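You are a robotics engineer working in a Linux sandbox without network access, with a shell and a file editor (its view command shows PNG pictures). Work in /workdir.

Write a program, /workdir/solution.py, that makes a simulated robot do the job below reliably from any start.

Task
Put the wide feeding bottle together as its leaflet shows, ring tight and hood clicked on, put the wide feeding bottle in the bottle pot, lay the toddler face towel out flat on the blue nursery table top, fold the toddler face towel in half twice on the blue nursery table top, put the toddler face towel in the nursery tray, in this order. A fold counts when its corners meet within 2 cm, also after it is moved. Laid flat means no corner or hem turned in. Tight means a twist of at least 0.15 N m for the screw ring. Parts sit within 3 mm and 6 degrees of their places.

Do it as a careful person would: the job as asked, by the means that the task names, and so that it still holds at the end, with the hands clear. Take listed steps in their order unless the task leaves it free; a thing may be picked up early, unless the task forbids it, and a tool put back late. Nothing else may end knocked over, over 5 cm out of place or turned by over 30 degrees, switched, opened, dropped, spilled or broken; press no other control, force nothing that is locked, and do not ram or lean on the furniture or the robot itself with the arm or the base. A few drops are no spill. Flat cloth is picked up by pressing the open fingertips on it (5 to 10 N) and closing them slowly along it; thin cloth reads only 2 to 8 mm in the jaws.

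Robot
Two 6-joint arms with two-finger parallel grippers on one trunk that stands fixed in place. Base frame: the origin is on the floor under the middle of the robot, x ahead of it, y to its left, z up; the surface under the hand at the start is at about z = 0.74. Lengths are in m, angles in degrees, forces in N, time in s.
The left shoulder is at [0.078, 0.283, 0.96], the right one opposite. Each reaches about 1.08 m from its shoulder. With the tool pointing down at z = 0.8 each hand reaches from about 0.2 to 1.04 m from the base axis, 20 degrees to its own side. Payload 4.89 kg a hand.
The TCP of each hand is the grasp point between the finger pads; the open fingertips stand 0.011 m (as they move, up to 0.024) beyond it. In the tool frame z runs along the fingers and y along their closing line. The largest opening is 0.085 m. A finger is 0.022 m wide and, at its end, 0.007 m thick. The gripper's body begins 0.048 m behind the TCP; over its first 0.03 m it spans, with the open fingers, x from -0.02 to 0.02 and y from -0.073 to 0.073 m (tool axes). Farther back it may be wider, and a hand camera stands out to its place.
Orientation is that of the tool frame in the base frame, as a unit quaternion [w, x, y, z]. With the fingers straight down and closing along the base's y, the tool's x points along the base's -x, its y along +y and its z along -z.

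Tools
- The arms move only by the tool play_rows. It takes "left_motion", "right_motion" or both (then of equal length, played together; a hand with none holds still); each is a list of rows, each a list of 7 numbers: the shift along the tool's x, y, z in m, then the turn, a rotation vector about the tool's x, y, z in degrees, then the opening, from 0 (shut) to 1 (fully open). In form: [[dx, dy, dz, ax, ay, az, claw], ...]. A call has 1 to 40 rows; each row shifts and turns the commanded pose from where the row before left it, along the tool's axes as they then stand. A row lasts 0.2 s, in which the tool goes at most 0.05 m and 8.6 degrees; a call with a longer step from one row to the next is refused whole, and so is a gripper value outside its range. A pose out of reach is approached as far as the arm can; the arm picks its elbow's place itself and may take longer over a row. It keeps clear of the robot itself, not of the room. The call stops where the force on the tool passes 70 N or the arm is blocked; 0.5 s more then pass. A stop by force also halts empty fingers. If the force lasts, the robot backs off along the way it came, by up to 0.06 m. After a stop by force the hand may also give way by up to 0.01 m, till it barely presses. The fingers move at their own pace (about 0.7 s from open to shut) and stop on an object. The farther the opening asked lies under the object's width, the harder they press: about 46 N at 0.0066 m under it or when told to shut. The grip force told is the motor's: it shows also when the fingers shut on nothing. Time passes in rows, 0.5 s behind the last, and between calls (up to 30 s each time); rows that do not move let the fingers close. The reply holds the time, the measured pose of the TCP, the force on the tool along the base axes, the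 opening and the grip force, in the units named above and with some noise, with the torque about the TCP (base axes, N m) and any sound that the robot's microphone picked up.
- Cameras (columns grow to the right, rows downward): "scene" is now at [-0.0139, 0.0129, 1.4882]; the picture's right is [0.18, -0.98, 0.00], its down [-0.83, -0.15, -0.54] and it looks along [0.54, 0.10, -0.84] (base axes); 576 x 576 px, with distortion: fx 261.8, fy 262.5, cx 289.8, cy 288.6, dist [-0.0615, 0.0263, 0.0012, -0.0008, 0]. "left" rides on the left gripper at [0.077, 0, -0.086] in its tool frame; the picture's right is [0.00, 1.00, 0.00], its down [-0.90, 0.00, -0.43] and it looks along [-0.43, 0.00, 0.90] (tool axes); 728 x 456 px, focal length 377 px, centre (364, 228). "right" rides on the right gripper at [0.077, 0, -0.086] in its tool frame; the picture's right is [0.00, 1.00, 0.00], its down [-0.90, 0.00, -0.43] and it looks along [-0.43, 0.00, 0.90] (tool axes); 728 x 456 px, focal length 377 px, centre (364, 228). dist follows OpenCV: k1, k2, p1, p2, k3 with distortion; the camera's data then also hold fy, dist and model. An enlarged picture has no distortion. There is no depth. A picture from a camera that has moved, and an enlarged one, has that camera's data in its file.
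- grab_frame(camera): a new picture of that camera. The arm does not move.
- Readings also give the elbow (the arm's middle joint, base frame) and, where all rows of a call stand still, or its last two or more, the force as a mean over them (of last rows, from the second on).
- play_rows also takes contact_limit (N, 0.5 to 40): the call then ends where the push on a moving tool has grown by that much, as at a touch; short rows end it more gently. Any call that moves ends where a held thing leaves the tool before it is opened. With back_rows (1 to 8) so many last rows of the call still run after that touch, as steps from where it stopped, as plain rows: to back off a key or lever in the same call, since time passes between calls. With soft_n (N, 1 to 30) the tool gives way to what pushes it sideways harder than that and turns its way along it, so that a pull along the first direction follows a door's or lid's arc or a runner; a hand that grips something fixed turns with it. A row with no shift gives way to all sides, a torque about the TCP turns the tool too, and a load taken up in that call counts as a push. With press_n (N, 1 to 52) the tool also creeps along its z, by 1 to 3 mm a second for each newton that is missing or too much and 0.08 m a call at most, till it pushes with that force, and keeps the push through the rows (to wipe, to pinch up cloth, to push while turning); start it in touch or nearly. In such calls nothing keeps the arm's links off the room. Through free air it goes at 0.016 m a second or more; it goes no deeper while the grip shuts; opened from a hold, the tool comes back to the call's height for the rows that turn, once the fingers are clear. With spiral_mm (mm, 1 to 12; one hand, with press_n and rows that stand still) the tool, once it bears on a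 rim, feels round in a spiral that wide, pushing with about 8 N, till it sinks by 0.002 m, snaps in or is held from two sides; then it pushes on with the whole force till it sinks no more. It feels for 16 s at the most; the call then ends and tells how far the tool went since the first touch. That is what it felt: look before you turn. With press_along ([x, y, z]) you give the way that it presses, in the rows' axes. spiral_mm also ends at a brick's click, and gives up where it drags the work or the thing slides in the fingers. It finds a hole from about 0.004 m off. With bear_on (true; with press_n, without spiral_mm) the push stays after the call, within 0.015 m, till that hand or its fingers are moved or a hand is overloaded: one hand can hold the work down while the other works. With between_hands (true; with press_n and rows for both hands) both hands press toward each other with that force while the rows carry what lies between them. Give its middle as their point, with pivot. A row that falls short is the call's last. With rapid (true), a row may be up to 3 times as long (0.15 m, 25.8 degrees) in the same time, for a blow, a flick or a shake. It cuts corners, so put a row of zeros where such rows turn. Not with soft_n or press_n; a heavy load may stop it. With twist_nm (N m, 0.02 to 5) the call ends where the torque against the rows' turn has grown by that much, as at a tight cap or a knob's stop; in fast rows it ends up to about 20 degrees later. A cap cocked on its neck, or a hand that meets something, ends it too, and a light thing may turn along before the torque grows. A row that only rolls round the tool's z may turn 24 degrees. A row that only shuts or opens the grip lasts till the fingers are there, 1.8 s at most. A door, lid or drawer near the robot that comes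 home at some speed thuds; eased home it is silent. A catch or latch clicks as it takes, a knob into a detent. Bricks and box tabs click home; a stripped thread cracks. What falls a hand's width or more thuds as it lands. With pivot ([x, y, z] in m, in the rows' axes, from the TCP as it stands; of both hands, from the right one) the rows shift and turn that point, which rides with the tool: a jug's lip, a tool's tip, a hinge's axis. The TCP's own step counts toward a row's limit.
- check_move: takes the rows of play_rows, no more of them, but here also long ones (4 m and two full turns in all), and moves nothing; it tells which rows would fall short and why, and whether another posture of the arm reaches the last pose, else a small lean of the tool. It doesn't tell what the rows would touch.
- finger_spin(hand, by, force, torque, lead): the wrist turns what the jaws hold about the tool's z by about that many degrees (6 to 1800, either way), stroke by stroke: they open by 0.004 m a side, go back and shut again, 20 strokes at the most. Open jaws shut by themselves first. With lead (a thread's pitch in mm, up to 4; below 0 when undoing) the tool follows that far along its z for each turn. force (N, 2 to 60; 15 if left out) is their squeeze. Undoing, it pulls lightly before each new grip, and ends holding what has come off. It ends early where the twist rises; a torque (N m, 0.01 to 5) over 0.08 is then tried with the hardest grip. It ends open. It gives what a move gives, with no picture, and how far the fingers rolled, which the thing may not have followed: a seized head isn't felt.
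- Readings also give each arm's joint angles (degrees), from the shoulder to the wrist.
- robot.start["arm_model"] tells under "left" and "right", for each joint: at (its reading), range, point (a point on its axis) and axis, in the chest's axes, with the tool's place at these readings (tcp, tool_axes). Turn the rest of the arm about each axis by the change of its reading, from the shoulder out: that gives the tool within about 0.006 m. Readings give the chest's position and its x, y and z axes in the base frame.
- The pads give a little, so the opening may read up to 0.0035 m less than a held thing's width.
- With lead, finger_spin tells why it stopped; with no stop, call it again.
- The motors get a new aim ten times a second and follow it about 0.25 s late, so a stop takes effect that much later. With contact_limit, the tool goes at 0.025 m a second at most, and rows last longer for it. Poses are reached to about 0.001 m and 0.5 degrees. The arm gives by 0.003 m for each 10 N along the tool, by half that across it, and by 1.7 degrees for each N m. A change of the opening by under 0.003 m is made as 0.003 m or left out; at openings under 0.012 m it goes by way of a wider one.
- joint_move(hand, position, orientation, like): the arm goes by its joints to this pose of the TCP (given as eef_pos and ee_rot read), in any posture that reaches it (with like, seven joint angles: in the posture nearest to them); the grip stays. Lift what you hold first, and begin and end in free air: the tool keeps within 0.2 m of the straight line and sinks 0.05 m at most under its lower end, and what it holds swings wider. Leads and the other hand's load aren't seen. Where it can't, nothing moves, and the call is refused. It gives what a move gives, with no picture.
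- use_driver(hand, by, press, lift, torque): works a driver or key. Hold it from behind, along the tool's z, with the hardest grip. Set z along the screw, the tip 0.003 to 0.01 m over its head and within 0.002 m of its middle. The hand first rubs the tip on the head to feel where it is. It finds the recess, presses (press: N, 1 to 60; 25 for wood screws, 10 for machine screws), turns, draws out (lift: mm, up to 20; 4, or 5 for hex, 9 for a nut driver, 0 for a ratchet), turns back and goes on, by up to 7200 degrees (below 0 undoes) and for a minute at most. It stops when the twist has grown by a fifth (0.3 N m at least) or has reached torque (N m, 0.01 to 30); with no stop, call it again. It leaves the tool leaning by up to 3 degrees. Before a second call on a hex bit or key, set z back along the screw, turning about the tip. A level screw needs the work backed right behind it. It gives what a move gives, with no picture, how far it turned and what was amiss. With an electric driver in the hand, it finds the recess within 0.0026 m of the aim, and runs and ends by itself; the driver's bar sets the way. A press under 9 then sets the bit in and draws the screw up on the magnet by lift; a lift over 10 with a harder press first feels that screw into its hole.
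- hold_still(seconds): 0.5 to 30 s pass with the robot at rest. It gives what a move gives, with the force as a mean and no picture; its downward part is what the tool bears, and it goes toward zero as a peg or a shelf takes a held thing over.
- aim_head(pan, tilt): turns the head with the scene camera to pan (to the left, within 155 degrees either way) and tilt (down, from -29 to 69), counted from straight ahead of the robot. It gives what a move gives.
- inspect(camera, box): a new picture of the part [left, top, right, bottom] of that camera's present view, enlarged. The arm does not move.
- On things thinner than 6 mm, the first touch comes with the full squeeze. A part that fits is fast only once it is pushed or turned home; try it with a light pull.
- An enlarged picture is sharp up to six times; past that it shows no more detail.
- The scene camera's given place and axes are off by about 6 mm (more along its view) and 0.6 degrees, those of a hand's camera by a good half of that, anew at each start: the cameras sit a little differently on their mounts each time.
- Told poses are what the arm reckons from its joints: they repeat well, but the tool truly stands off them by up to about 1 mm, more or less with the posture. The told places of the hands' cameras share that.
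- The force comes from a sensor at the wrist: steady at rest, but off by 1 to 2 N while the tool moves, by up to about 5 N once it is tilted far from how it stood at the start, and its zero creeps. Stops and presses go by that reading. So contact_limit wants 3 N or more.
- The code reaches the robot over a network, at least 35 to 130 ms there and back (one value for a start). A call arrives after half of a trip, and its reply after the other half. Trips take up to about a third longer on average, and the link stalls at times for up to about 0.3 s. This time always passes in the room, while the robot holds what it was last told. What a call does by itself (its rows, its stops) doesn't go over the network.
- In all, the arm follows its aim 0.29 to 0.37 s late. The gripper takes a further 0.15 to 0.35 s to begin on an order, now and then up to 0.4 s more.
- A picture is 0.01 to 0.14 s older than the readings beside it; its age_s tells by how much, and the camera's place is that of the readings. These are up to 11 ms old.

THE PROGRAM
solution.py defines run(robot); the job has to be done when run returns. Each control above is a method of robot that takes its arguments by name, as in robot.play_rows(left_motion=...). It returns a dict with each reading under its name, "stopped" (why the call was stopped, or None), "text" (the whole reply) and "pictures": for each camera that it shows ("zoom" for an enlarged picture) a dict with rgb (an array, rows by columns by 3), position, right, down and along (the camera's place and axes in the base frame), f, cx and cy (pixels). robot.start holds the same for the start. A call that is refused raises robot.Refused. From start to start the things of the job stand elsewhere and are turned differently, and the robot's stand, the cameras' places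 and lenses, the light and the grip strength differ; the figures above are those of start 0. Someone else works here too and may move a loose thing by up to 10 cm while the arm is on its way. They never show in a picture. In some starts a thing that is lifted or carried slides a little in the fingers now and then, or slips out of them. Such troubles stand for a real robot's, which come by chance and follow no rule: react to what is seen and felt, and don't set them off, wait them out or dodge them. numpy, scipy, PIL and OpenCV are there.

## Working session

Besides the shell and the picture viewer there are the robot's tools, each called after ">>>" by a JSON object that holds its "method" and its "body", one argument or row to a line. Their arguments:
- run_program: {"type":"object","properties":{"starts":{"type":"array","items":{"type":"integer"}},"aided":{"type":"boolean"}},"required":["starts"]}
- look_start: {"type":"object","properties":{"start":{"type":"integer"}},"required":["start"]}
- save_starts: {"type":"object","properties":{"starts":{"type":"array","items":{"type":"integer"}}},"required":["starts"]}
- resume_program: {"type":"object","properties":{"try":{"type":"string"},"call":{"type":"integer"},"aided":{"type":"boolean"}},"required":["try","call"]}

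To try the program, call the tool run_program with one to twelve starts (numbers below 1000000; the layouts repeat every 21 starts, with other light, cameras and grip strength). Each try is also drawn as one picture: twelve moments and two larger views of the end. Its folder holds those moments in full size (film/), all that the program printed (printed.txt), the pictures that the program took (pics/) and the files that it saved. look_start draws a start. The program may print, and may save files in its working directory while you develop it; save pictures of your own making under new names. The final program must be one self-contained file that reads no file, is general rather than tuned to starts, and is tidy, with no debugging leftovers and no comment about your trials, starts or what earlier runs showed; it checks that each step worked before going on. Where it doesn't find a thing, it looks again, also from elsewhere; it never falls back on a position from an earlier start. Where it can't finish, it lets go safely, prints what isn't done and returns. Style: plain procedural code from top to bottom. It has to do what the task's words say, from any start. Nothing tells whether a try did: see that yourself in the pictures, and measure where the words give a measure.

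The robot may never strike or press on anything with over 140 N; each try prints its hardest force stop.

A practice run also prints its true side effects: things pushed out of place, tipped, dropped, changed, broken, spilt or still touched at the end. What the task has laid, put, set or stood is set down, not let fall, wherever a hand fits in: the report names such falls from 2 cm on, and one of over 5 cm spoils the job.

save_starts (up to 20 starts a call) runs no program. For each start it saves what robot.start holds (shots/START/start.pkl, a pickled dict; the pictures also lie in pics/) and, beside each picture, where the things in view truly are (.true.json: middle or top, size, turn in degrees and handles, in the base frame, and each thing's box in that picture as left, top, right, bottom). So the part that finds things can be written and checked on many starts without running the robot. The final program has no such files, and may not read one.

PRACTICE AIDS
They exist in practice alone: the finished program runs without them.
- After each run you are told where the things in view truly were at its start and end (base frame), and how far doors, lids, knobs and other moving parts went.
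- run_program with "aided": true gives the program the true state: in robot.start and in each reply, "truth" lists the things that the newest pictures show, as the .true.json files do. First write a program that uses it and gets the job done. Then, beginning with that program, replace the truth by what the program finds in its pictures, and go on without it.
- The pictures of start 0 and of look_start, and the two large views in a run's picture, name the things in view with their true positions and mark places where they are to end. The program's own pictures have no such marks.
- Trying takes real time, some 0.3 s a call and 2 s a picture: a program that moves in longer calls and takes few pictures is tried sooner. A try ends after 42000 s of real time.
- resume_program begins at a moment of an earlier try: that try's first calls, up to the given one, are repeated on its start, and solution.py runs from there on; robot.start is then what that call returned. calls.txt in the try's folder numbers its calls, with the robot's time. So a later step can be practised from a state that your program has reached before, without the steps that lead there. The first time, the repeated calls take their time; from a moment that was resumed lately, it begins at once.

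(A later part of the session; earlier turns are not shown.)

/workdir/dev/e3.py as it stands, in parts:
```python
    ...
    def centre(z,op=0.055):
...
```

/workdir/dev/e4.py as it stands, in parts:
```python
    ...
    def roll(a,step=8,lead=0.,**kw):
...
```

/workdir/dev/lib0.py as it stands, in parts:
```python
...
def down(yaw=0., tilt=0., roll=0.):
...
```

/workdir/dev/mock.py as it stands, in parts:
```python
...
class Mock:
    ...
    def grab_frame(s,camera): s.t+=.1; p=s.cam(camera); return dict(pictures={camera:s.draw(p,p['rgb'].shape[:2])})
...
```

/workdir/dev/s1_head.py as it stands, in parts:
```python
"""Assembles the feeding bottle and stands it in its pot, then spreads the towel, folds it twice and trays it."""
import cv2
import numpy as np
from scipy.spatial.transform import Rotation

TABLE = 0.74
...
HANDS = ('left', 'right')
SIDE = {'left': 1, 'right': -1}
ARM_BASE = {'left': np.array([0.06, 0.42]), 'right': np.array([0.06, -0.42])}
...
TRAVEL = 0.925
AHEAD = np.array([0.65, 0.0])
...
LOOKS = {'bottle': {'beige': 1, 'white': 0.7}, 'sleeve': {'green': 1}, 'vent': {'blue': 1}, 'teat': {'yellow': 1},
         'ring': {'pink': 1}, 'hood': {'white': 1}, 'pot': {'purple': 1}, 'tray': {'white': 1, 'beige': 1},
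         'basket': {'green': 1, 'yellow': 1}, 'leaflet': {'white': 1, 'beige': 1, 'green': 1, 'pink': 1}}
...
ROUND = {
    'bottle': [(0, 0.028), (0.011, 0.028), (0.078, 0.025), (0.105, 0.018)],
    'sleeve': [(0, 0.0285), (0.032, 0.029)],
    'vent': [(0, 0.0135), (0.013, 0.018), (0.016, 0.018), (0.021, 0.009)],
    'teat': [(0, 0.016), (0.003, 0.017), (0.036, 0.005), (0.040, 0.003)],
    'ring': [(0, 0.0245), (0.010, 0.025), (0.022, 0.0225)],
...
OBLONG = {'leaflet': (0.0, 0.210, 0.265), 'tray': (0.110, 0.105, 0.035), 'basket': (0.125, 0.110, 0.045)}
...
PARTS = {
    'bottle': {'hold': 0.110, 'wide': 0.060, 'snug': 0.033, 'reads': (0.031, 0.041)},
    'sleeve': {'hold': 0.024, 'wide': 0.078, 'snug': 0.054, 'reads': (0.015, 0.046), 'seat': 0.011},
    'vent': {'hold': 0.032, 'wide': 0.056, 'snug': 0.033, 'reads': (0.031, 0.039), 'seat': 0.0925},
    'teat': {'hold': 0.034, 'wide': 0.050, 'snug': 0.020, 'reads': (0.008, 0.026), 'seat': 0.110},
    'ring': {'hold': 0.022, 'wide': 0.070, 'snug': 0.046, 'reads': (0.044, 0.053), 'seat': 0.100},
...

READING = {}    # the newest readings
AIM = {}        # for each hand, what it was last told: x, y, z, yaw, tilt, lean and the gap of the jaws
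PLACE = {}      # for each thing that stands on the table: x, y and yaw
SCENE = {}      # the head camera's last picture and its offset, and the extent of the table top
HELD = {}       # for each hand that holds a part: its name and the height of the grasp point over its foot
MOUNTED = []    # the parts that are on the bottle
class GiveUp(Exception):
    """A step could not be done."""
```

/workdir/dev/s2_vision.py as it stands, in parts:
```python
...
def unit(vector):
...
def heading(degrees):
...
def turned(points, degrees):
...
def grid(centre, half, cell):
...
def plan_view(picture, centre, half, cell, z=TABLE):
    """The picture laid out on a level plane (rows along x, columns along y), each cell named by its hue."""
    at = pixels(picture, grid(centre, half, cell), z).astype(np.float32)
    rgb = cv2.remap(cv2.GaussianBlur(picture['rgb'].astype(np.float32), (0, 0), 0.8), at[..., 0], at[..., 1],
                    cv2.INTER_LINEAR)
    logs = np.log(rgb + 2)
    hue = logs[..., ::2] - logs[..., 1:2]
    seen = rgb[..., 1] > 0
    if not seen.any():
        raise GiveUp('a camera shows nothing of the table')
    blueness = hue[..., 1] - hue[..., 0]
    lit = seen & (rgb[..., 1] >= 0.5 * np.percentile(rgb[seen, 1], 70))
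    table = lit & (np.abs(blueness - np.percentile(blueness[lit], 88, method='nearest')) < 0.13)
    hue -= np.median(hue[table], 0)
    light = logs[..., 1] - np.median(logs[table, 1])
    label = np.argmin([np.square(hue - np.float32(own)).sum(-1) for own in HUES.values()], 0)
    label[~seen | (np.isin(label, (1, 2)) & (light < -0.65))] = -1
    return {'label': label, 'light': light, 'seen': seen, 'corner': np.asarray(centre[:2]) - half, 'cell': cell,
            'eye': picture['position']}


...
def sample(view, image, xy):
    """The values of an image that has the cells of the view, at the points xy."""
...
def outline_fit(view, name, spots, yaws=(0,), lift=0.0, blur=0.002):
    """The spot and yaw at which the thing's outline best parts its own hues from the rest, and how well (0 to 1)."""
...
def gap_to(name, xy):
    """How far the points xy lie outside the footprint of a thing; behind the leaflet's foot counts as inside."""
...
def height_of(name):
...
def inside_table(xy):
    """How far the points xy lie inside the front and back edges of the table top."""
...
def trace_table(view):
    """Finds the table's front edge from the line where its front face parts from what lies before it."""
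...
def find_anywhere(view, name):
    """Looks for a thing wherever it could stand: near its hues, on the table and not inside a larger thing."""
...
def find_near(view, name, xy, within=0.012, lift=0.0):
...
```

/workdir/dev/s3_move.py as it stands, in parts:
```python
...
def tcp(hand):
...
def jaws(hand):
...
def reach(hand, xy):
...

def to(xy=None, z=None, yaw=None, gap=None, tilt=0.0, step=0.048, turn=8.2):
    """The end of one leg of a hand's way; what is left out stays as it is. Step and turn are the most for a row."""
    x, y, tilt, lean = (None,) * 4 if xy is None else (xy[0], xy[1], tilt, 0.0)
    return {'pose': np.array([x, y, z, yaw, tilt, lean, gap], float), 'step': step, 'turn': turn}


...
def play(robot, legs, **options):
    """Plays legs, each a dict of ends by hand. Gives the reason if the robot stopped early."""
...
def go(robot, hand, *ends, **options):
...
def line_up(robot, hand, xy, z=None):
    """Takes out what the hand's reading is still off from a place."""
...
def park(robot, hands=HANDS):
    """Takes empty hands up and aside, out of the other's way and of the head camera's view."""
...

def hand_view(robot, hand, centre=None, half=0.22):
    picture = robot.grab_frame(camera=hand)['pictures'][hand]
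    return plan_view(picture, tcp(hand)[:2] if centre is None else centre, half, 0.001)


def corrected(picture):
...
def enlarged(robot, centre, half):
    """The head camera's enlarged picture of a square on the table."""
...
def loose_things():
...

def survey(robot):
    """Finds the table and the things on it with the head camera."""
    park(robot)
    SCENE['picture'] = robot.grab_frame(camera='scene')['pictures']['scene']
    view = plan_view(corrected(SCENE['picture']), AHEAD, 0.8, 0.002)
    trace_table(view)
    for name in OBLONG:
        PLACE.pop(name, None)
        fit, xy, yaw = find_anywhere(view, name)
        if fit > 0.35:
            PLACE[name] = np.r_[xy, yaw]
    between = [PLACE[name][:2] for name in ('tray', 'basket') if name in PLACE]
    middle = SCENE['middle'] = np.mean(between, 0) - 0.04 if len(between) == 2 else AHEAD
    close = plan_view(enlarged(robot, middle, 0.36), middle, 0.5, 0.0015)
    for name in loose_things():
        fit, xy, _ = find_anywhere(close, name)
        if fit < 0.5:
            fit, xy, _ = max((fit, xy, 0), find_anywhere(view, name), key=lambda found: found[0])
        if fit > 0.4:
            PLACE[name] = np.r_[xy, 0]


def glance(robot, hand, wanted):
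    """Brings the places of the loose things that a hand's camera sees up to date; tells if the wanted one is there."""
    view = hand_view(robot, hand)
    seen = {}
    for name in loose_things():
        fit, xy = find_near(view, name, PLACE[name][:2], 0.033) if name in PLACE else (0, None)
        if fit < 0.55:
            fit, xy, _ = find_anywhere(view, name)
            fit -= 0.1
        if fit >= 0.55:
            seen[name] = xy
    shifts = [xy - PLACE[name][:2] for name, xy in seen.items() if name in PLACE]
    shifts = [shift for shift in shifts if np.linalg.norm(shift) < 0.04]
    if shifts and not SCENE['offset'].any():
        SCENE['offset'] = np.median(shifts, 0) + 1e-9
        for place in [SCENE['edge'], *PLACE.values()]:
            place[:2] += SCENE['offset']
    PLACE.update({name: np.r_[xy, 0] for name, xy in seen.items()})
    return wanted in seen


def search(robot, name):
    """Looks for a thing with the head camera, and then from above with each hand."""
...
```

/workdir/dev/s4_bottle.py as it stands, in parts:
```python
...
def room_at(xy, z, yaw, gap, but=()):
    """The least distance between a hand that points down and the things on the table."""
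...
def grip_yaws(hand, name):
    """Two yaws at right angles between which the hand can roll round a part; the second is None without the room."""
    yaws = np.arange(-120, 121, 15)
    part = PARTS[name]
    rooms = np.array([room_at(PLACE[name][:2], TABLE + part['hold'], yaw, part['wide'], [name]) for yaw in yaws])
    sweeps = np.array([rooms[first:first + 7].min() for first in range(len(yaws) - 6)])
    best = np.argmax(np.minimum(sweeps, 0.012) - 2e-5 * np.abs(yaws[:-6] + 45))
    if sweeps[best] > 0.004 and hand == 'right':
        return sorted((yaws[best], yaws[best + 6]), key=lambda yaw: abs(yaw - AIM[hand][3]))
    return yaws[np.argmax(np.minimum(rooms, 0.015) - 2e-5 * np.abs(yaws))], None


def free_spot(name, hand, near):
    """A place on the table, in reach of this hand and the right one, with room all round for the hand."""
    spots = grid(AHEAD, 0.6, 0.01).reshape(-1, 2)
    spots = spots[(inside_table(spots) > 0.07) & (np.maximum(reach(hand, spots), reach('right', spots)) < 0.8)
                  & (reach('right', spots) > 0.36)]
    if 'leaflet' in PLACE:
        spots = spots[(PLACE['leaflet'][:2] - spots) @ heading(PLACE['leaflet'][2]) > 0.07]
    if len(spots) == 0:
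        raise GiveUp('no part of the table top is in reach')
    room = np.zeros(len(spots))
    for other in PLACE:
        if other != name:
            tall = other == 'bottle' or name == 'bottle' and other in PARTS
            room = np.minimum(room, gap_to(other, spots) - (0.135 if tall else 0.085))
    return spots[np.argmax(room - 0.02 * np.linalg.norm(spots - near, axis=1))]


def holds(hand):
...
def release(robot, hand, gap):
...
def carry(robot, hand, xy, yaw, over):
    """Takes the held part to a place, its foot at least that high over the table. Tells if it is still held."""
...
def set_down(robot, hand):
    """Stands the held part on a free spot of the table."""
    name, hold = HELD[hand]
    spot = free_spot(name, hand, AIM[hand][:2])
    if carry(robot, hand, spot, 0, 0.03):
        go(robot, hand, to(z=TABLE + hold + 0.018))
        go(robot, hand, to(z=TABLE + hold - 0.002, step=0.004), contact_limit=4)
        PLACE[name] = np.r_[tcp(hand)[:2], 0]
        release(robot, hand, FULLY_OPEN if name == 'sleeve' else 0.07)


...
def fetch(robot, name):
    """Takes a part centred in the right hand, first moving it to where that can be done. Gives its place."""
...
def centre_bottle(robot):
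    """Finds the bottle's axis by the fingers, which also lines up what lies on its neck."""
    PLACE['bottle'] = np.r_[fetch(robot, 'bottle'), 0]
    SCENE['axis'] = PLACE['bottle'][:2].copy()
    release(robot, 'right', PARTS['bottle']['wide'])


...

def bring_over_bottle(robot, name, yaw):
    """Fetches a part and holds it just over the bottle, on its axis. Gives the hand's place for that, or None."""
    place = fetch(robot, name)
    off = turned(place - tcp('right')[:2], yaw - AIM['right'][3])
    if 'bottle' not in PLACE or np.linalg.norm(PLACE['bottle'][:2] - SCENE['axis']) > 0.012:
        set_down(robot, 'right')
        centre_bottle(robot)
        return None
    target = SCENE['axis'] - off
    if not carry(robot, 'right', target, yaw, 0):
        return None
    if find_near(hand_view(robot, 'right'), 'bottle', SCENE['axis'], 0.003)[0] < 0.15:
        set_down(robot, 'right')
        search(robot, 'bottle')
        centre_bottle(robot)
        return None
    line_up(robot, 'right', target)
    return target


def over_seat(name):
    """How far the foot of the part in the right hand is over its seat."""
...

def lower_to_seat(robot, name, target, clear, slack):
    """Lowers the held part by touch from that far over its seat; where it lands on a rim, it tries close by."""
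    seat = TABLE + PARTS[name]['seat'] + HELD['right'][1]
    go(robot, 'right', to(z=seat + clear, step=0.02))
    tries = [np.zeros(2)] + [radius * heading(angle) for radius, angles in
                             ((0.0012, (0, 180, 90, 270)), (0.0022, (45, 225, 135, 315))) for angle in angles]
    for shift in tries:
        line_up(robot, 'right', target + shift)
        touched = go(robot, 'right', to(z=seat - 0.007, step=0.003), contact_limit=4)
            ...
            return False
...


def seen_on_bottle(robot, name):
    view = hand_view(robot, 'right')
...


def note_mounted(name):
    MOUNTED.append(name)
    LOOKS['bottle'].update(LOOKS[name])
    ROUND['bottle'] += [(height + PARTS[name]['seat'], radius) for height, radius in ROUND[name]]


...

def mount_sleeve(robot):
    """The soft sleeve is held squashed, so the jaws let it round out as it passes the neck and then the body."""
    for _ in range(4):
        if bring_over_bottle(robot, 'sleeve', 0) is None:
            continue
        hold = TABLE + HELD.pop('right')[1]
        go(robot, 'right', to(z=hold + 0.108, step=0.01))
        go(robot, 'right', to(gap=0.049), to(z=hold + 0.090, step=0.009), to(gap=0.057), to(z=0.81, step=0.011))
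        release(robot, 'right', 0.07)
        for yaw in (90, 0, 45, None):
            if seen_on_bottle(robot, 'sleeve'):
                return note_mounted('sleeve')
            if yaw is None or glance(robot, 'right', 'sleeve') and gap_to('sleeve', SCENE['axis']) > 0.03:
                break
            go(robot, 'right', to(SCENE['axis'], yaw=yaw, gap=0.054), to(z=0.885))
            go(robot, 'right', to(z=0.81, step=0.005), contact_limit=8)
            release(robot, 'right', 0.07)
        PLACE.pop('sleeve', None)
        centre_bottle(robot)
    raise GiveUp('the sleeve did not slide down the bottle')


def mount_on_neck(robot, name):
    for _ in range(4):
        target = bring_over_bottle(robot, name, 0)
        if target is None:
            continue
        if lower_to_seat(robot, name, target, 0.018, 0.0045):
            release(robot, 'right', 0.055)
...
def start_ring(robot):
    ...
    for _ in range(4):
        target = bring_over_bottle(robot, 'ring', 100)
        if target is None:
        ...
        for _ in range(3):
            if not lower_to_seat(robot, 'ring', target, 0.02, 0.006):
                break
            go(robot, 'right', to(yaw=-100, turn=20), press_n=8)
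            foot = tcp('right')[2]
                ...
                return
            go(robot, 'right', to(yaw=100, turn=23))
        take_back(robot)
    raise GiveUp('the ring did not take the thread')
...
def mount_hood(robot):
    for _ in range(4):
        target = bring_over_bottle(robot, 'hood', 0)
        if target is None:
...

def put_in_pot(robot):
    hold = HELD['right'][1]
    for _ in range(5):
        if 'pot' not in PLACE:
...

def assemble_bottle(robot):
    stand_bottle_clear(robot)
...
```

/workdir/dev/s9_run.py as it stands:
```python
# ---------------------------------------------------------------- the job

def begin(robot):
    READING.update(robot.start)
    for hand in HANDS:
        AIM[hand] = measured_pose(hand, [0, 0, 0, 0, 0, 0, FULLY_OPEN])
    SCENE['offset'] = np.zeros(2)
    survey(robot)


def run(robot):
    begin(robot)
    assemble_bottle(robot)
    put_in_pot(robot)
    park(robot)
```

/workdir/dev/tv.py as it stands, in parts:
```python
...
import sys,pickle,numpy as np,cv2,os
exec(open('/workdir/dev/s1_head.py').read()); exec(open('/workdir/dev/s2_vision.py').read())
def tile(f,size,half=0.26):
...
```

```bash
cd /workdir; cat > dev/s5a_cloth.py <<'E'


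# ---------------------------------------------------------------- the towel in pictures

def across(vector):
    return np.array([-vector[1], vector[0]])


def bearing(vector):
    return np.degrees(np.arctan2(vector[1], vector[0]))


def towel_outline(view):
    """Points 2 mm apart, anticlockwise round the largest patch of the towel's colour in a view, and its area."""
    cloth = cv2.morphologyEx(view['cloth'].astype(np.uint8), cv2.MORPH_OPEN, np.ones((3, 3), np.uint8))
    outlines = cv2.findContours(cloth, cv2.RETR_EXTERNAL, cv2.CHAIN_APPROX_NONE)[0]
    points = max(outlines, key=cv2.contourArea, default=np.zeros((1, 1, 2)))[:, 0, ::-1] * view['cell'] + view['corner']
    area = cv2.contourArea(points.astype(np.float32), oriented=True)
    if abs(area) < 0.001:
        return None, 0.0
    points = gaussian_filter1d(points[::1 if area > 0 else -1], 1.2, axis=0, mode='wrap')
    along = np.cumsum(np.linalg.norm(points - np.roll(points, 1, 0), axis=1))
    marks = np.arange(0, along[-1], 0.002)
    return np.stack([np.interp(marks, along, part, period=along[-1]) for part in points.T], 1), abs(area)


def corners_of(view, outline):
    """The pointed places of an outline, each with its two edges and with how much it looks like one of the towel's
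    own corners: square, evenly shaded and standing well out from the rest."""
    ahead, behind = np.roll(outline, -10, 0) - outline, np.roll(outline, 10, 0) - outline
    angles = np.degrees(np.arctan2(*ahead.T) - np.arctan2(*behind.T)) % 360
    light = cv2.GaussianBlur(view['light'], (0, 0), 0.8)
    steps = np.array([(a, b) for a in range(4, 18, 2) for b in range(4, 22 - a, 2)]) * 0.001
    corners = []
    for at in np.flatnonzero((angles < 140) & (angles == minimum_filter1d(angles, 19, mode='wrap'))):
        tip = outline[at]
        sides = [outline[(at + way * np.arange(2, 16)) % len(outline)] for way in (1, -1)]
        edges = np.array([unit(side[-4:].mean(0) - side[:4].mean(0)) for side in sides])
        close = np.array([unit(side[4:7].mean(0) - side[:3].mean(0)) for side in sides])
        skew = abs(np.degrees(np.arccos(np.clip(close[0] @ close[1], -1, 1))) - 86)
        shading = min(sample(view, light, tip + steps @ close).std(), 0.15)
        doubt = 0.7 + skew / 19 + shading / 0.04 - np.linalg.norm(tip - outline.mean(0)) / 0.06
        corners.append({'tip': tip, 'edges': edges, 'trust': 1 / (1 + np.exp(doubt)),
                        'angle': np.degrees(np.arccos(np.clip(edges[0] @ edges[1], -1, 1)))})
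    return corners


def look_at_towel(robot, z=CLOTH):
    """The towel's outline, area and corners as the head camera sees them with the hands aside."""
    outline = towel_outline(survey(robot))[0]
    if outline is None:
        raise GiveUp('the towel is not to be seen')
    middle = (outline.min(0) + outline.max(0)) / 2
    half = np.ptp(outline, axis=0).max() / 2 + 0.06
    view = plan_view(enlarged(robot, middle, half), middle, half + 0.06, 0.001, z)
    outline, area = towel_outline(view)
    if outline is None:
        raise GiveUp('the towel is not to be seen')
    return outline, area, corners_of(view, outline)


def corner_below(robot, hand, expected):
    """The corner that a hand's camera sees at about the expected place, or None."""
    view = hand_view(robot, hand, expected, 0.14, CLOTH)
    outline = towel_outline(view)[0]
    corners = [] if outline is None else corners_of(view, outline)
    corners = [corner for corner in corners if np.linalg.norm(corner['tip'] - expected) < 0.03]
    return min(corners, key=lambda corner: np.linalg.norm(corner['tip'] - expected), default=None)


def box_of(outline):
    """The four corners of the smallest oblong round an outline: near left, near right, far left, far right."""
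    points = cv2.boxPoints(cv2.minAreaRect(outline.astype(np.float32))).astype(float)
    left, right = np.split(points[np.argsort(-points[:, 1])], 2)
    return np.stack([left[np.argsort(left[:, 0])], right[np.argsort(right[:, 0])]], 1).reshape(4, 2)
E
cat > dev/s5b_towel.py <<'E'


# ---------------------------------------------------------------- handling the towel

def edge_grip(point, inward, yaw):
    """A pinch of the hem at a point: one finger pins the cloth a flap's length in, and the other sweeps up to it."""
    return {'start': point + inward * (FLAP - PINCH_GAP / 2), 'end': point + inward * (FLAP - 0.003), 'yaw': yaw}


def corner_grip(corner, toward):
    """A pinch of a corner, on the hem that leads toward a point, or astride the tip if that is a narrow one."""
    if corner['angle'] < 62:
        middle = unit(corner['edges'].sum(0))
        spot = corner['tip'] + 0.032 * middle
        return {'start': spot, 'end': spot, 'yaw': bearing(middle)}
    which = np.argmax(corner['edges'] @ (toward - corner['tip']))
    hem = corner['edges'][which]
    inward = across(hem) * (1 - 2 * which)
    inset = INSET + max(0.0, FLAP * (corner['edges'][1 - which] @ hem))
    return edge_grip(corner['tip'] + inset * hem, inward, bearing(hem))


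def can_grip(hand, grip):
    """Tells if a hand can make a pinch, and sets its yaw to one that the wrist can take."""
    grip['yaw'] = (grip['yaw'] + 90 * SIDE[hand] + 180) % 360 - 180 - 90 * SIDE[hand]
    if not -195 < grip['yaw'] * SIDE[hand] < 60:
        grip['yaw'] -= 180 * np.sign(grip['yaw'])
    return (0.3 < reach(hand, grip['start']) < 0.87 and inside_table(grip['start']) > 0.012
            and room_at(grip['start'], TABLE + 0.028, grip['yaw'], PINCH_GAP) > 0.002)


def arms_apart(spots):
    """Tells if both hands can be at their spots at once, each clear of the other's arm."""
    for hand, other in (HANDS, HANDS[::-1]):
        arm = ARM_BASE[other] + np.linspace(0, 1, 30)[:, None] * (spots[other] - ARM_BASE[other])
        if np.linalg.norm(arm - spots[hand], axis=1).min() < 0.155:
            return False
    return spots['left'][1] > spots['right'][1]


def hover(robot, grips, z=0.82):
    """Brings the open hands over their pinches, from the sides where there are two."""
    park(robot, [hand for hand in HANDS if hand not in grips])
    side = 0.05 * (len(grips) - 1)
    play(robot, [{hand: to(z=max(AIM[hand][2], 0.95)) for hand in grips},
                 {hand: to(grip['start'] + (0, side * SIDE[hand]), 0.95, grip['yaw'], PINCH_GAP, step=0.09, turn=20)
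                  for hand, grip in grips.items()}, {hand: to() for hand in grips}], rapid=True)
    play(robot, [{hand: to(grip['start'], 0.92) for hand, grip in grips.items()}, {hand: to(z=z) for hand in grips},
                 {hand: to() for hand in grips}])


def has_cloth(hand):
    return 0.0015 < jaws(hand) < 0.03 and AIM[hand][6] < 0.001


def pinch(robot, grips, low):
    """Presses the open fingertips on the cloth, from a height just over it, closes them and lifts a little.
    Gives the hands that then hold cloth."""
    if play(robot, [{hand: to(grip['start'], yaw=grip['yaw']) for hand, grip in grips.items()},
                    {hand: to(z=low, step=0.012) for hand in grips}]):
        return []
    closing = [{hand: to(grip['start'] + (grip['end'] - grip['start']) * part, gap=PINCH_GAP * (1 - part))
                for hand, grip in grips.items()} for part in (0, 0, *np.linspace(0.125, 1, 8), 1)]
    play(robot, closing, press_n=7)
    play(robot, [{hand: to(z=tcp(hand)[2] + 0.012, step=0.008) for hand in grips}, {hand: to() for hand in grips}])
    return [hand for hand in grips if has_cloth(hand)]


def let_go(robot, hands, gap=0.05):
    play(robot, [{hand: to(gap=gap) for hand in hands}, {hand: to(z=AIM[hand][2] + 0.03, step=0.012) for hand in hands},
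                 {hand: to(z=max(AIM[hand][2] + 0.03, TRAVEL)) for hand in hands}])


def towel_place(depth, width):
    """The middle and yaw of the roomiest oblong of that size on the table, and the room round it."""
    sides = np.array([(x, y) for x in np.linspace(-0.5, 0.5, 7) for y in np.linspace(-0.5, 0.5, 9)]) * (depth, width)
    middles = grid(SCENE['middle'], 0.2, 0.01).reshape(-1, 2)
    best = (-1.0,)
    for yaw in range(-20, 21, 4):
        points = middles[:, None] + turned(sides, yaw)
        rooms = [inside_table(points).min(1) + 0.005,
                 0.9 - np.maximum(reach('left', points[:, -1]), reach('right', points[:, -9]))]
        rooms += [gap_to(name, points).min(1) - 0.02 * (name == 'leaflet') for name in PLACE]
        if 'pot' in PLACE:
            rooms.append(gap_to('pot', points[:, [0, 8]]).min(1) - 0.04)
        rooms = np.minimum(rooms, 0.07)
        score = rooms.min(0) + 0.3 * rooms.mean(0) - 2e-4 * abs(yaw) - 0.02 * np.linalg.norm(middles - SCENE['middle'], axis=1)
        if score.max() > best[0]:
            best = (score.max(), middles[score.argmax()], yaw, rooms.min(0)[score.argmax()])
    return best[1:]


def held_line(hands, middle, yaw, width, z, **pace):
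    """Ends for one hand at a place, or for two side by side about it."""
    half = width / 2 * (len(hands) - 1) * heading(yaw + 90)
    return {hand: to(middle + SIDE[hand] * half, z, yaw - 90 * SIDE[hand], **pace) for hand in hands}


def stretch(robot, middle, yaw):
    """Draws the hands apart till the cloth between them is taut. Gives how far they then are apart, or 0."""
    stopped = play(robot, [held_line(HANDS, middle, yaw, 0.43, HANG, step=0.004)], contact_limit=3)
    return np.linalg.norm(tcp('left') - tcp('right')) if stopped and all(map(has_cloth, HANDS)) else 0.0


def lift_and_lay(robot, hands):
    """Lets the pinched towel hang, taut if two hands hold it, and draws it out over the table, away from the robot.
    Gives the depth that it is meant to have if it hung by a whole hem, else None."""
    middle, yaw, _ = towel_place(*TOWEL)
    width = np.linalg.norm(tcp(hands[0]) - tcp(hands[-1])) - 0.015
    start = np.mean([tcp(hand)[:2] for hand in hands], 0)
    play(robot, [{hand: to(tcp(hand)[:2] + 0.008 * unit(start - tcp(hand)[:2]), 0.96, step=0.035) for hand in hands},
                 held_line(hands, middle, yaw, width, HANG, step=0.035), {hand: to() for hand in hands}])
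    taut = stretch(robot, middle, yaw) if len(hands) == 2 and all(map(has_cloth, hands)) else 0.0
    empty = [hand for hand in hands if not has_cloth(hand)]
    if empty:
        play(robot, [{hand: to(gap=0.05) for hand in empty}])
        park(robot, empty)
    hands = [hand for hand in hands if hand not in empty]
    if not hands:
        return None
    width = taut - 0.012 if taut else np.linalg.norm(tcp(hands[0]) - tcp(hands[-1]))
    hems = [side for side in TOWEL if abs(taut + 0.03 - side) < 0.022]
    depth = sum(TOWEL) - hems[0] if hems else 0.22 if taut > TOWEL[1] or not taut else 0.28
    middle, yaw, room = towel_place(depth, max(width + 0.04, 0.2))
    if not hems:
        width = max(width + 2 * min(room - 0.015, 0), 0.16)
    forward, hang = heading(yaw), depth - FLAP + 0.03
    end = middle + forward * (depth / 2 - LANDS)
    start = end - forward * (hang + 0.035)
    while 'pot' in PLACE and gap_to('pot', start + np.linspace(-0.5, 0.5, 9)[:, None] * width * across(forward)).min() < 0.015:
        start = start + 0.005 * forward
    way = [(start, HANG), (start, TABLE + hang + 0.025), (start + 0.05 * forward, TABLE + hang - 0.015),
           (end - 0.025 * forward, TABLE + 0.045), (end, TABLE + 0.032)]
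    legs = [held_line(hands, xy, yaw, width, z, step=0.028) for xy, z in way]
    play(robot, legs[:2] + [{hand: to() for hand in hands}] * 3 + legs[2:])
    let_go(robot, hands)
    return depth if hems else None


def pull_from_heap(robot):
    """Pinches the towel in its middle, as it lies heaped, and lays it on the table."""
    outline = look_at_towel(robot, TABLE + 0.035)[0]
    spots = grid(outline.mean(0), 0.1, 0.01).reshape(-1, 2)
    depths = np.array([cv2.pointPolygonTest(outline.astype(np.float32), tuple(spot), True) for spot in spots])
    if 'basket' in PLACE:
        depths = np.minimum(depths, np.abs(gap_to('basket', spots)) - 0.02)
    spot = spots[depths.argmax()]
    hand = min(HANDS, key=lambda one: reach(one, spot))
    grips = {hand: {'start': spot, 'end': spot, 'yaw': 0}}
    hover(robot, grips, 0.86)
    go(robot, hand, to(z=0.78, step=0.005), contact_limit=5)
    view = hand_view(robot, hand, spot, 0.1, TABLE + 0.02)
    if sample(view, view['cloth'], grid(spot - (0.035, 0), 0.02, 0.004)).mean() > 0.6 and pinch(robot, grips, AIM[hand][2]):
        return lift_and_lay(robot, [hand])
    return let_go(robot, [hand], PINCH_GAP)


def best_corners(corners, avoid):
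    """Two corners, by hand, that the hands can pinch at once and that promise to open the towel; failing that, one.
    Corners near the places to avoid count for less."""
    choices = []
    for left, right in permutations(corners, 2):
        pair = {'left': left, 'right': right}
        grips = {'left': corner_grip(left, right['tip']), 'right': corner_grip(right, left['tip'])}
        apart = np.linalg.norm(left['tip'] - right['tip'])
        if all(can_grip(hand, grips[hand]) for hand in HANDS) and arms_apart({hand: grips[hand]['end'] for hand in HANDS}):
            again = sum(np.linalg.norm(corner['tip'] - place) < 0.05 for corner in (left, right) for place in avoid)
            worth = left['trust'] * right['trust'] * (0.3 if apart > TOWEL[1] + 0.03 else 1) * 0.5 ** again ** 2
            choices.append((worth * (1 + 0.3 * abs(unit(left['tip'] - right['tip'])[1])), pair))
    for corner in corners:
        hand = min(HANDS, key=lambda one: reach(one, corner['tip']))
        if can_grip(hand, corner_grip(corner, SCENE['middle'])):
            again = sum(np.linalg.norm(corner['tip'] - place) < 0.05 for place in avoid)
            choices.append((0.05 * corner['trust'] * 0.3 ** again, {hand: corner}))
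    return max(choices, key=lambda choice: choice[0], default=(0, None))[1]


def grip_corners(robot, corners, low):
    """Pinches a corner with each hand that has one, after a look from close by. Gives the hands that hold cloth."""
    toward = {hand: corners[other]['tip'] if other in corners else SCENE['middle'] for hand, other in (HANDS, HANDS[::-1])}
    grips = {hand: corner_grip(corner, toward[hand]) for hand, corner in corners.items()}
    if not all([can_grip(hand, grip) for hand, grip in grips.items()]):
        return []
    hover(robot, grips)
    for hand, corner in corners.items():
        seen = corner_below(robot, hand, corner['tip'])
        if seen is None:
            return []
        for key in ('start', 'end'):
            grips[hand][key] = grips[hand][key] + seen['tip'] - corner['tip']
    return pinch(robot, grips, low)


def flat_corners(outline, area, corners):
    """The corners, in the order of box_of, if the towel lies as a whole oblong of its full size; else None."""
    box = box_of(outline)
    own = [min(corners, key=lambda corner: np.linalg.norm(corner['tip'] - place), default=None) for place in box]
    if None in own or any(np.linalg.norm(corner['tip'] - place) > 0.025 or abs(corner['angle'] - 90) > 15
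                          for corner, place in zip(own, box)):
        return None
    sides = np.array([np.linalg.norm(own[a]['tip'] - own[b]['tip']) for a, b in ((0, 1), (2, 3), (0, 2), (1, 3))])
    full = np.repeat(TOWEL if sides[:2].sum() < sides[2:].sum() else TOWEL[::-1], 2)
    return own if (sides > full - 0.016).all() and area > 0.95 * np.prod(TOWEL) else None


def spread_towel(robot):
    """Lays the towel out by its most promising corners, again and again, till it lies flat. Gives its corners."""
    avoid = []
    for _ in range(16):
        outline, area, corners = look_at_towel(robot)
        flat = flat_corners(outline, area, corners)
        if flat:
            return flat
        in_basket = 'basket' in PLACE and gap_to('basket', outline.mean(0)) < 0.02
        chosen = None if in_basket else best_corners(corners, avoid)
        if chosen is None or len(avoid) > 5:
            pull_from_heap(robot)
            avoid = []
            continue
        hands = grip_corners(robot, chosen, TABLE + 0.04)
        if len(hands) < len(chosen):
            let_go(robot, chosen, PINCH_GAP)
            avoid += [corner['tip'] for hand, corner in chosen.items() if hand not in hands]
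        else:
            by_hem = lift_and_lay(robot, hands)
            avoid = [] if by_hem else [AIM[hand][:2] for hand in hands]
    raise GiveUp('the towel does not lie flat')


def swing_over(robot, ends, layers):
    """Carries the pinched hem over in an arc low enough to leave the rest where it lies, and puts it down."""
    starts = {hand: AIM[hand][:2] for hand in ends}
    span = np.mean([np.linalg.norm(ends[hand] - starts[hand]) for hand in ends])
    rest = TABLE + 0.03 + 0.004 * layers
    arc = [(0.15, 0.17), (0.4, 0.3), (0.6, 0.3), (0.85, 0.15), (1, 0)]
    play(robot, [{hand: to(starts[hand] + part * (ends[hand] - starts[hand]), rest + rise * span, step=0.018)
                  for hand in ends} for part, rise in arc] + [{hand: to() for hand in ends}])
    kept = all(map(has_cloth, ends))
    let_go(robot, ends)
    return kept


def fold_lengthwise(robot, corners):
    """Folds the flat towel with both hands, its near hem onto the far one or the other way, as there is more room."""
    tips = np.array([corner['tip'] for corner in corners])
    rooms = [min(gap_to(name, (3 * stays.sum(0) + moves.sum(0)) / 8) for name in ('pot', 'leaflet') if name in PLACE)
             for stays, moves in ((tips[:2], tips[2:]), (tips[2:], tips[:2]))]
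    moves, stays = (slice(2, 4), slice(0, 2)) if rooms[0] > min(rooms[1], 0.16) else (slice(0, 2), slice(2, 4))
    spots = {hand: tip + 0.02 * unit(tips.mean(0) - tip) for hand, tip in zip(HANDS, tips[stays])}
    hover(robot, {hand: {'start': spots[hand], 'yaw': bearing(spots[other] - spots[hand])} for hand, other in (HANDS, HANDS[::-1])})
    targets = {hand: corner_below(robot, hand, tip) for hand, tip in zip(HANDS, tips[stays])}
    if None in targets.values():
        return False
    pair = dict(zip(HANDS, corners[moves]))
    if len(grip_corners(robot, pair, TABLE + 0.033)) < 2:
        let_go(robot, HANDS, PINCH_GAP)
        return False
    way = unit(tips[stays].sum(0) - tips[moves].sum(0))
    ends = {hand: targets[hand]['tip'] + INSET * unit(targets[other]['tip'] - targets[hand]['tip']) - LANDS * way
            for hand, other in (HANDS, HANDS[::-1])}
    return swing_over(robot, ends, 1)


def fold_across(robot, outline):
    """Folds the left end of the strip onto its right end."""
    box = box_of(outline)
    left, right = box[::2].mean(0), box[1::2].mean(0)
    way = unit(right - left)
    grip = edge_grip(left, way, bearing(across(way)))
    hand = 'left' if reach('left', right) < max(0.85, reach('right', left)) else 'right'
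    hover(robot, {hand: grip})
    hand_view(robot, hand)
    if not pinch(robot, {hand: grip}, TABLE + 0.038):
        let_go(robot, [hand], PINCH_GAP)
        return False
    return swing_over(robot, {hand: right - LANDS * way}, 3)


def put_in_tray(robot, outline):
    """Pinches the folded towel at its last fold and draws it into the tray."""
    box = box_of(outline)
    left, right = box[::2].mean(0), box[1::2].mean(0)
    way, length = unit(right - left), np.linalg.norm(right - left)
    grip = edge_grip(left, way, bearing(across(way)))
    hover(robot, {'right': grip}, 0.83)
    hand_view(robot, 'right')
    if not pinch(robot, {'right': grip}, TABLE + 0.05):
        let_go(robot, ['right'], PINCH_GAP)
        return False
    middle, yaw = PLACE['tray'][:2], (PLACE['tray'][2] + 45) % 90 - 45
    back = heading(yaw + 90)
    hang = length - FLAP + 0.03
    end = middle + back * (length / 2 - LANDS)
    start = end - back * (hang + 0.005)
    high = TABLE + max(hang + 0.06, height_of('pot') + 0.04)
    go(robot, 'right', to(AIM['right'][:2] + way * hang / 2, TABLE + hang, step=0.015), to(z=high, step=0.03),
       to(start, high, yaw, step=0.03), to(), to())
    hand_view(robot, 'right')
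    go(robot, 'right', to(z=TABLE + hang + 0.02, step=0.015), to(start + 0.03 * back, TABLE + hang - 0.005, step=0.015),
       to(end, TABLE + 0.046, step=0.015), to())
    let_go(robot, ['right'])
    return True


def do_towel(robot):
    for _ in range(3):
        if fold_lengthwise(robot, spread_towel(robot)):
            break
    fold_across(robot, look_at_towel(robot, CLOTH + 0.003)[0])
    put_in_tray(robot, look_at_towel(robot, CLOTH + 0.008)[0])
    look_at_towel(robot, CLOTH + 0.012)
E
python3 - <<'E'
def sub(p,a,b,n=1):
    s=open(p).read(); assert a in s,(p,a); open(p,'w').write(s.replace(a,b) if n==0 else s.replace(a,b,n))
H,V,M,B='dev/s1_head.py','dev/s2_vision.py','dev/s3_move.py','dev/s4_bottle.py'
sub(H,"import cv2\nimport numpy as np\n","from itertools import permutations\n\nimport cv2\nimport numpy as np\nfrom scipy.ndimage import gaussian_filter1d, minimum_filter1d\n")
sub(H,"READING = {} ","""TOWEL = (0.265, 0.332)
CLOTH = TABLE + 0.003   # the top of one layer
HANG = 1.10             # the height from which the towel hangs clear of the table
PINCH_GAP = 0.065
INSET = 0.018           # how far from the side hem a corner is pinched
FLAP = 0.045            # how much of the hem is gathered in the jaws
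LANDS = 0.026           # how far beyond the hand that hem comes to lie when it is let go

READING = {} """)
sub(H,"'bottle': {'hold': 0.110, 'wide': 0.060,","'bottle': {'hold': 0.110, 'wide': 0.074,")
sub(V,"    seen = rgb[..., 1] > 0\n","    red, green, blue = np.moveaxis(rgb, -1, 0)\n    cloth = (red - blue > 0.3 * (red + blue) + 3) & (red > 0.95 * green) & (green > 0.55 * red)\n    seen = green > 0\n")
sub(V,"    lit = seen & (rgb[..., 1] >= 0.5 * np.percentile(rgb[seen, 1], 70))","    lit = seen & (green >= 0.5 * np.percentile(green[seen], 70))")
sub(V,"    return {'label': label, 'light': light, 'seen': seen, 'corner': np.asarray(centre[:2]) - half, 'cell': cell,\n            'eye': picture['position']}","    return {'label': label, 'light': light, 'cloth': cloth, 'corner': np.asarray(centre[:2]) - half, 'cell': cell,\n            'eye': picture['position']}")
sub(M,"def to(xy=None, z=None, yaw=None, gap=None, tilt=0.0, step=0.048, turn=8.2):","def to(xy=None, z=None, yaw=None, gap=None, tilt=0.0, lean=0.0, step=0.048, turn=8.2):")
sub(M,"(xy[0], xy[1], tilt, 0.0)","(xy[0], xy[1], tilt, lean)")
sub(M,"def hand_view(robot, hand, centre=None, half=0.22):","def hand_view(robot, hand, centre=None, half=0.22, z=TABLE):")
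sub(M,"else centre, half, 0.001)","else centre, half, 0.001, z)")
s=open(M).read(); a=s.index('def survey'); b=s.index('def glance')
s=s[:a]+'''def survey(robot):
    """Finds the table and the things on it with the head camera, and gives its view."""
    park(robot)
    SCENE['picture'] = robot.grab_frame(camera='scene')['pictures']['scene']
    view = plan_view(corrected(SCENE['picture']), AHEAD, 0.8, 0.002)
    if 'edge' not in SCENE:
        trace_table(view)
    for name in OBLONG:
        if name not in PLACE or outline_fit(view, name, PLACE[name][None, :2], PLACE[name][2:], blur=0.006)[0] < 0.3:
            fit, xy, yaw = find_anywhere(view, name)
            if fit > 0.35:
                PLACE[name] = np.r_[xy, yaw]
    between = [PLACE[name][:2] for name in ('tray', 'basket') if name in PLACE]
    middle = SCENE['middle'] = np.mean(between, 0) - (0.04, 0) if len(between) == 2 else AHEAD
    close = view if 'bottle' in MOUNTED else plan_view(enlarged(robot, middle - (0, 0.04), 0.36), middle, 0.5, 0.0015)
    for name in loose_things():
        fit, xy, _ = find_anywhere(close, name)
        if fit < 0.5 and close is not view:
            fit, xy, _ = max((fit, xy, 0), find_anywhere(view, name), key=lambda found: found[0])
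        if fit > 0.4:
            PLACE[name] = np.r_[xy, 0]
    return view


'''+s[b:]
open(M,'w').write(s)
sub(M,"for place in [SCENE['edge'], *PLACE.values()]:","for place in [SCENE['edge'], SCENE['middle'], *PLACE.values()]:")
# bottle
sub(B,"2e-5 * np.abs(yaws[:-6] + 45))","2e-5 * np.abs(yaws[:-6]))")
sub(B,"        return sorted((yaws[best], yaws[best + 6]), key=lambda yaw: abs(yaw - AIM[hand][3]))","        return yaws[best], yaws[best + 6]")
sub(B,"    spots = grid(AHEAD, 0.6, 0.01).reshape(-1, 2)\n","    spots = grid(SCENE['middle'], 0.35, 0.01).reshape(-1, 2)\n")
sub(B,"    if carry(robot, hand, spot, 0, 0.03):\n        go(robot, hand, to(z=TABLE + hold + 0.018))\n        go(robot, hand, to(z=TABLE + hold - 0.002, step=0.004), contact_limit=4)\n","    if carry(robot, hand, spot, 0, 0.03):\n        go(robot, hand, to(z=TABLE + hold + 0.018))\n        go(robot, hand, to(z=TABLE + hold - 0.004, step=0.004), contact_limit=4)\n")
sub(B,"    SCENE['axis'] = PLACE['bottle'][:2].copy()\n","    SCENE['axis'], SCENE['yaw'] = PLACE['bottle'][:2].copy(), AIM['right'][3]\n")
sub(B,'''def bring_over_bottle(robot, name, yaw):
    """Fetches a part and holds it just over the bottle, on its axis. Gives the hand's place for that, or None."""
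    place = fetch(robot, name)
''','''def bring_over_bottle(robot, name):
    """Fetches a part and holds it just over the bottle, on its axis, with the hand turned as it was when it found
    that axis. Gives the hand's place for that, or None."""
    place, yaw = fetch(robot, name), SCENE['yaw']
''')
s=open(B).read()
for a in ("'sleeve', 0)","name, 0)","'ring', 100)","'hood', 0)"): s=s.replace("bring_over_bottle(robot, "+a,"bring_over_bottle(robot, "+a.split(',')[0]+")")
a=s.index('def lower_to_seat'); b=s.index('def seen_on_bottle')
s=s[:a]+'''def rock(robot):
    """Rocks the held part round on its foot under a light push, so that a rim under it guides it to the middle."""
    xy = AIM['right'][:2]
    leans = [to(xy, tilt=tilt, lean=lean) for tilt, lean in 5 * heading(np.arange(0, 721, 45))]
    go(robot, 'right', *leans, to(xy), to(), press_n=5, pivot=[0, 0, float(HELD['right'][1])])


def lower_to_seat(robot, name, target, clear, slack):
    """Lowers the held part by touch from that far over its seat; where it lands on a rim, it rocks it and then tries
    close by."""
    seat = TABLE + PARTS[name]['seat'] + HELD['right'][1]
    go(robot, 'right', to(z=seat + clear, step=0.02))
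    for shift in [np.zeros(2), *(0.0012 * heading(np.arange(0, 360, 90))), *(0.0022 * heading(np.arange(45, 360, 90)))]:
        line_up(robot, 'right', target + shift)
        touched = go(robot, 'right', to(z=seat - 0.007, step=0.003), contact_limit=4)
        if not touched or not holds('right'):
            return False
        before = 1.0
        while slack < over_seat(name) < before - 0.0015:
            before = over_seat(name)
            rock(robot)
        if over_seat(name) < slack:
            return True
        go(robot, 'right', to(z=tcp('right')[2] + 0.003), to(), to())
    return False


'''+s[b:]
a=s.index('def mount_sleeve'); b=s.index('def mount_on_neck')
s=s[:a]+'''def mount_sleeve(robot):
    """The soft sleeve is held squashed, so the jaws let it round out as it passes the neck and then the body."""
    for _ in range(4):
        if bring_over_bottle(robot, 'sleeve') is None:
            continue
        hold = TABLE + HELD.pop('right')[1]
        go(robot, 'right', to(z=hold + 0.107, step=0.01))
        easing = [to(gap=gap) for gap in (0.033, 0.038, 0.042, 0.046)]
        go(robot, 'right', *easing, to(z=hold + 0.082, step=0.005), contact_limit=4)
        if jaws('right') < 0.055 or go(robot, 'right', to(z=0.81, step=0.005), contact_limit=4):
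            z, yaw = AIM['right'][2:4]
            easing = [to(z=z - 0.003 * row, yaw=yaw - 8 * row, gap=0.047 + 0.003 * row) for row in range(1, 5)]
            go(robot, 'right', *easing, contact_limit=4)
        release(robot, 'right', 0.075)
        LOOKS['bottle'].update(LOOKS['sleeve'])
        if not seen_on_bottle(robot, 'sleeve'):
            centre_bottle(robot)
        if seen_on_bottle(robot, 'sleeve'):
            return note_mounted('sleeve')
        PLACE.pop('sleeve', None)
    raise GiveUp('the sleeve did not slide down the bottle')


'''+s[b:]
s=s.replace("lower_to_seat(robot, name, target, 0.018, 0.0045)","lower_to_seat(robot, name, target, 0.018, 0.007 if name == 'teat' else 0.004)")
s=s.replace("lower_to_seat(robot, 'ring', target, 0.02, 0.006)","lower_to_seat(robot, 'ring', target, 0.02, 0.003)")
s=s.replace("            go(robot, 'right', to(yaw=-100, turn=20), press_n=8)","            go(robot, 'right', to(yaw=max(SCENE['yaw'] - 200, -130), turn=20), press_n=8)")
s=s.replace("            go(robot, 'right', to(yaw=100, turn=23))\n        take_back","            go(robot, 'right', to(yaw=SCENE['yaw'], turn=23))\n        take_back")
s=s.replace("    MOUNTED.append(name)\n","    MOUNTED.append(name)\n    PLACE.pop(name, None)\n")
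a=s.index('def put_in_pot'); b=s.index('def assemble_bottle')
s=s[:a]+'''def make_room(robot):
    """With the bottle, slides its pot a little aside if the flat towel would not have room."""
    pot, rooms = PLACE['pot'][:2].copy(), {}
    for angle in (None, *range(90, 271, 30)):
        PLACE['pot'][:2] = pot if angle is None else pot + 0.036 * heading(angle)
        if angle is None or inside_table(PLACE['pot'][:2]) > 0.05 and gap_to('tray', PLACE['pot'][:2]) > 0.05:
            rooms[angle] = min(towel_place(*TOWEL)[2], 0.035) + 0.008 * (angle is None)
        if rooms[None] > 0.035:
            break
    angle = max(rooms, key=rooms.get)
    PLACE['pot'][:2] = pot if angle is None else pot + 0.036 * heading(angle)
    if angle is not None:
        z = tcp('right')[2]
        go(robot, 'right', to(z=z + 0.003), to(pot + 0.041 * heading(angle), step=0.004), to(PLACE['pot']), to())
        go(robot, 'right', to(z=z - 0.004, step=0.003), contact_limit=4)


def put_in_pot(robot):
    hold = HELD['right'][1]
    for _ in range(5):
        if 'pot' not in PLACE:
            search(robot, 'pot')
        pot = PLACE['pot'][:2]
        if not carry(robot, 'right', pot + (0.05, 0), 0, 0.075):
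            raise GiveUp('the bottle slipped out of the hand')
        if not glance(robot, 'right', 'pot'):
            del PLACE['pot']
            continue
        pot = PLACE['pot'][:2]
        go(robot, 'right', to(pot, step=0.03), to())
        touched = go(robot, 'right', to(z=TABLE + hold - 0.008, step=0.005), contact_limit=4)
        view = hand_view(robot, 'right')
        if touched and tcp('right')[2] < TABLE + hold + 0.025 and find_near(view, 'pot', pot, 0.006)[0] > 0.25:
            PLACE.pop('bottle', None)
            make_room(robot)
            release(robot, 'right', 0.075)
            MOUNTED.append('bottle')
            LOOKS['pot'].update(white=1, beige=1, pink=1)
            ROUND['pot'] += ROUND['bottle']
            return
    raise GiveUp('the bottle did not go into the pot')


'''+s[b:]
open(B,'w').write(s)
sub('dev/s9_run.py',"    put_in_pot(robot)\n","    put_in_pot(robot)\n    do_towel(robot)\n")
E
cat dev/mk.sh; cat dev/lg.py
```

```text
#!/bin/bash
cd /workdir; cat "$@" > solution.py; python3 -m py_compile solution.py
import sys,re,os
W=int(os.environ.get('W',150))
for f in sys.argv[1:] or ['/dev/stdin']:
  for l in open(f):
    l=l.rstrip()
    if l.startswith('    glance'): l=' '.join(l.split()[:3])+' '+' '.join(w for w in l.split()[3:] if w.startswith(l.split()[1]))
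    for a,b in [(r'<\w+',''),(r'PIC \d+_(\w)\w*',r'PIC\1'),(r"\{'contact_limit': (\d+)\}",r'cl\1'),(r"\{'press_n': (\d+)\}",r'pr\1'),(r' \(\w+ hand\)',''),(' +',' ')]+([] if os.environ.get('T') else [(r' T\([^)]*\)',''),(r'F\([^)]*,([-0-9.]*)\)',r'F\1')]): l=re.sub(a,b,l)
    print(l[:W])
```

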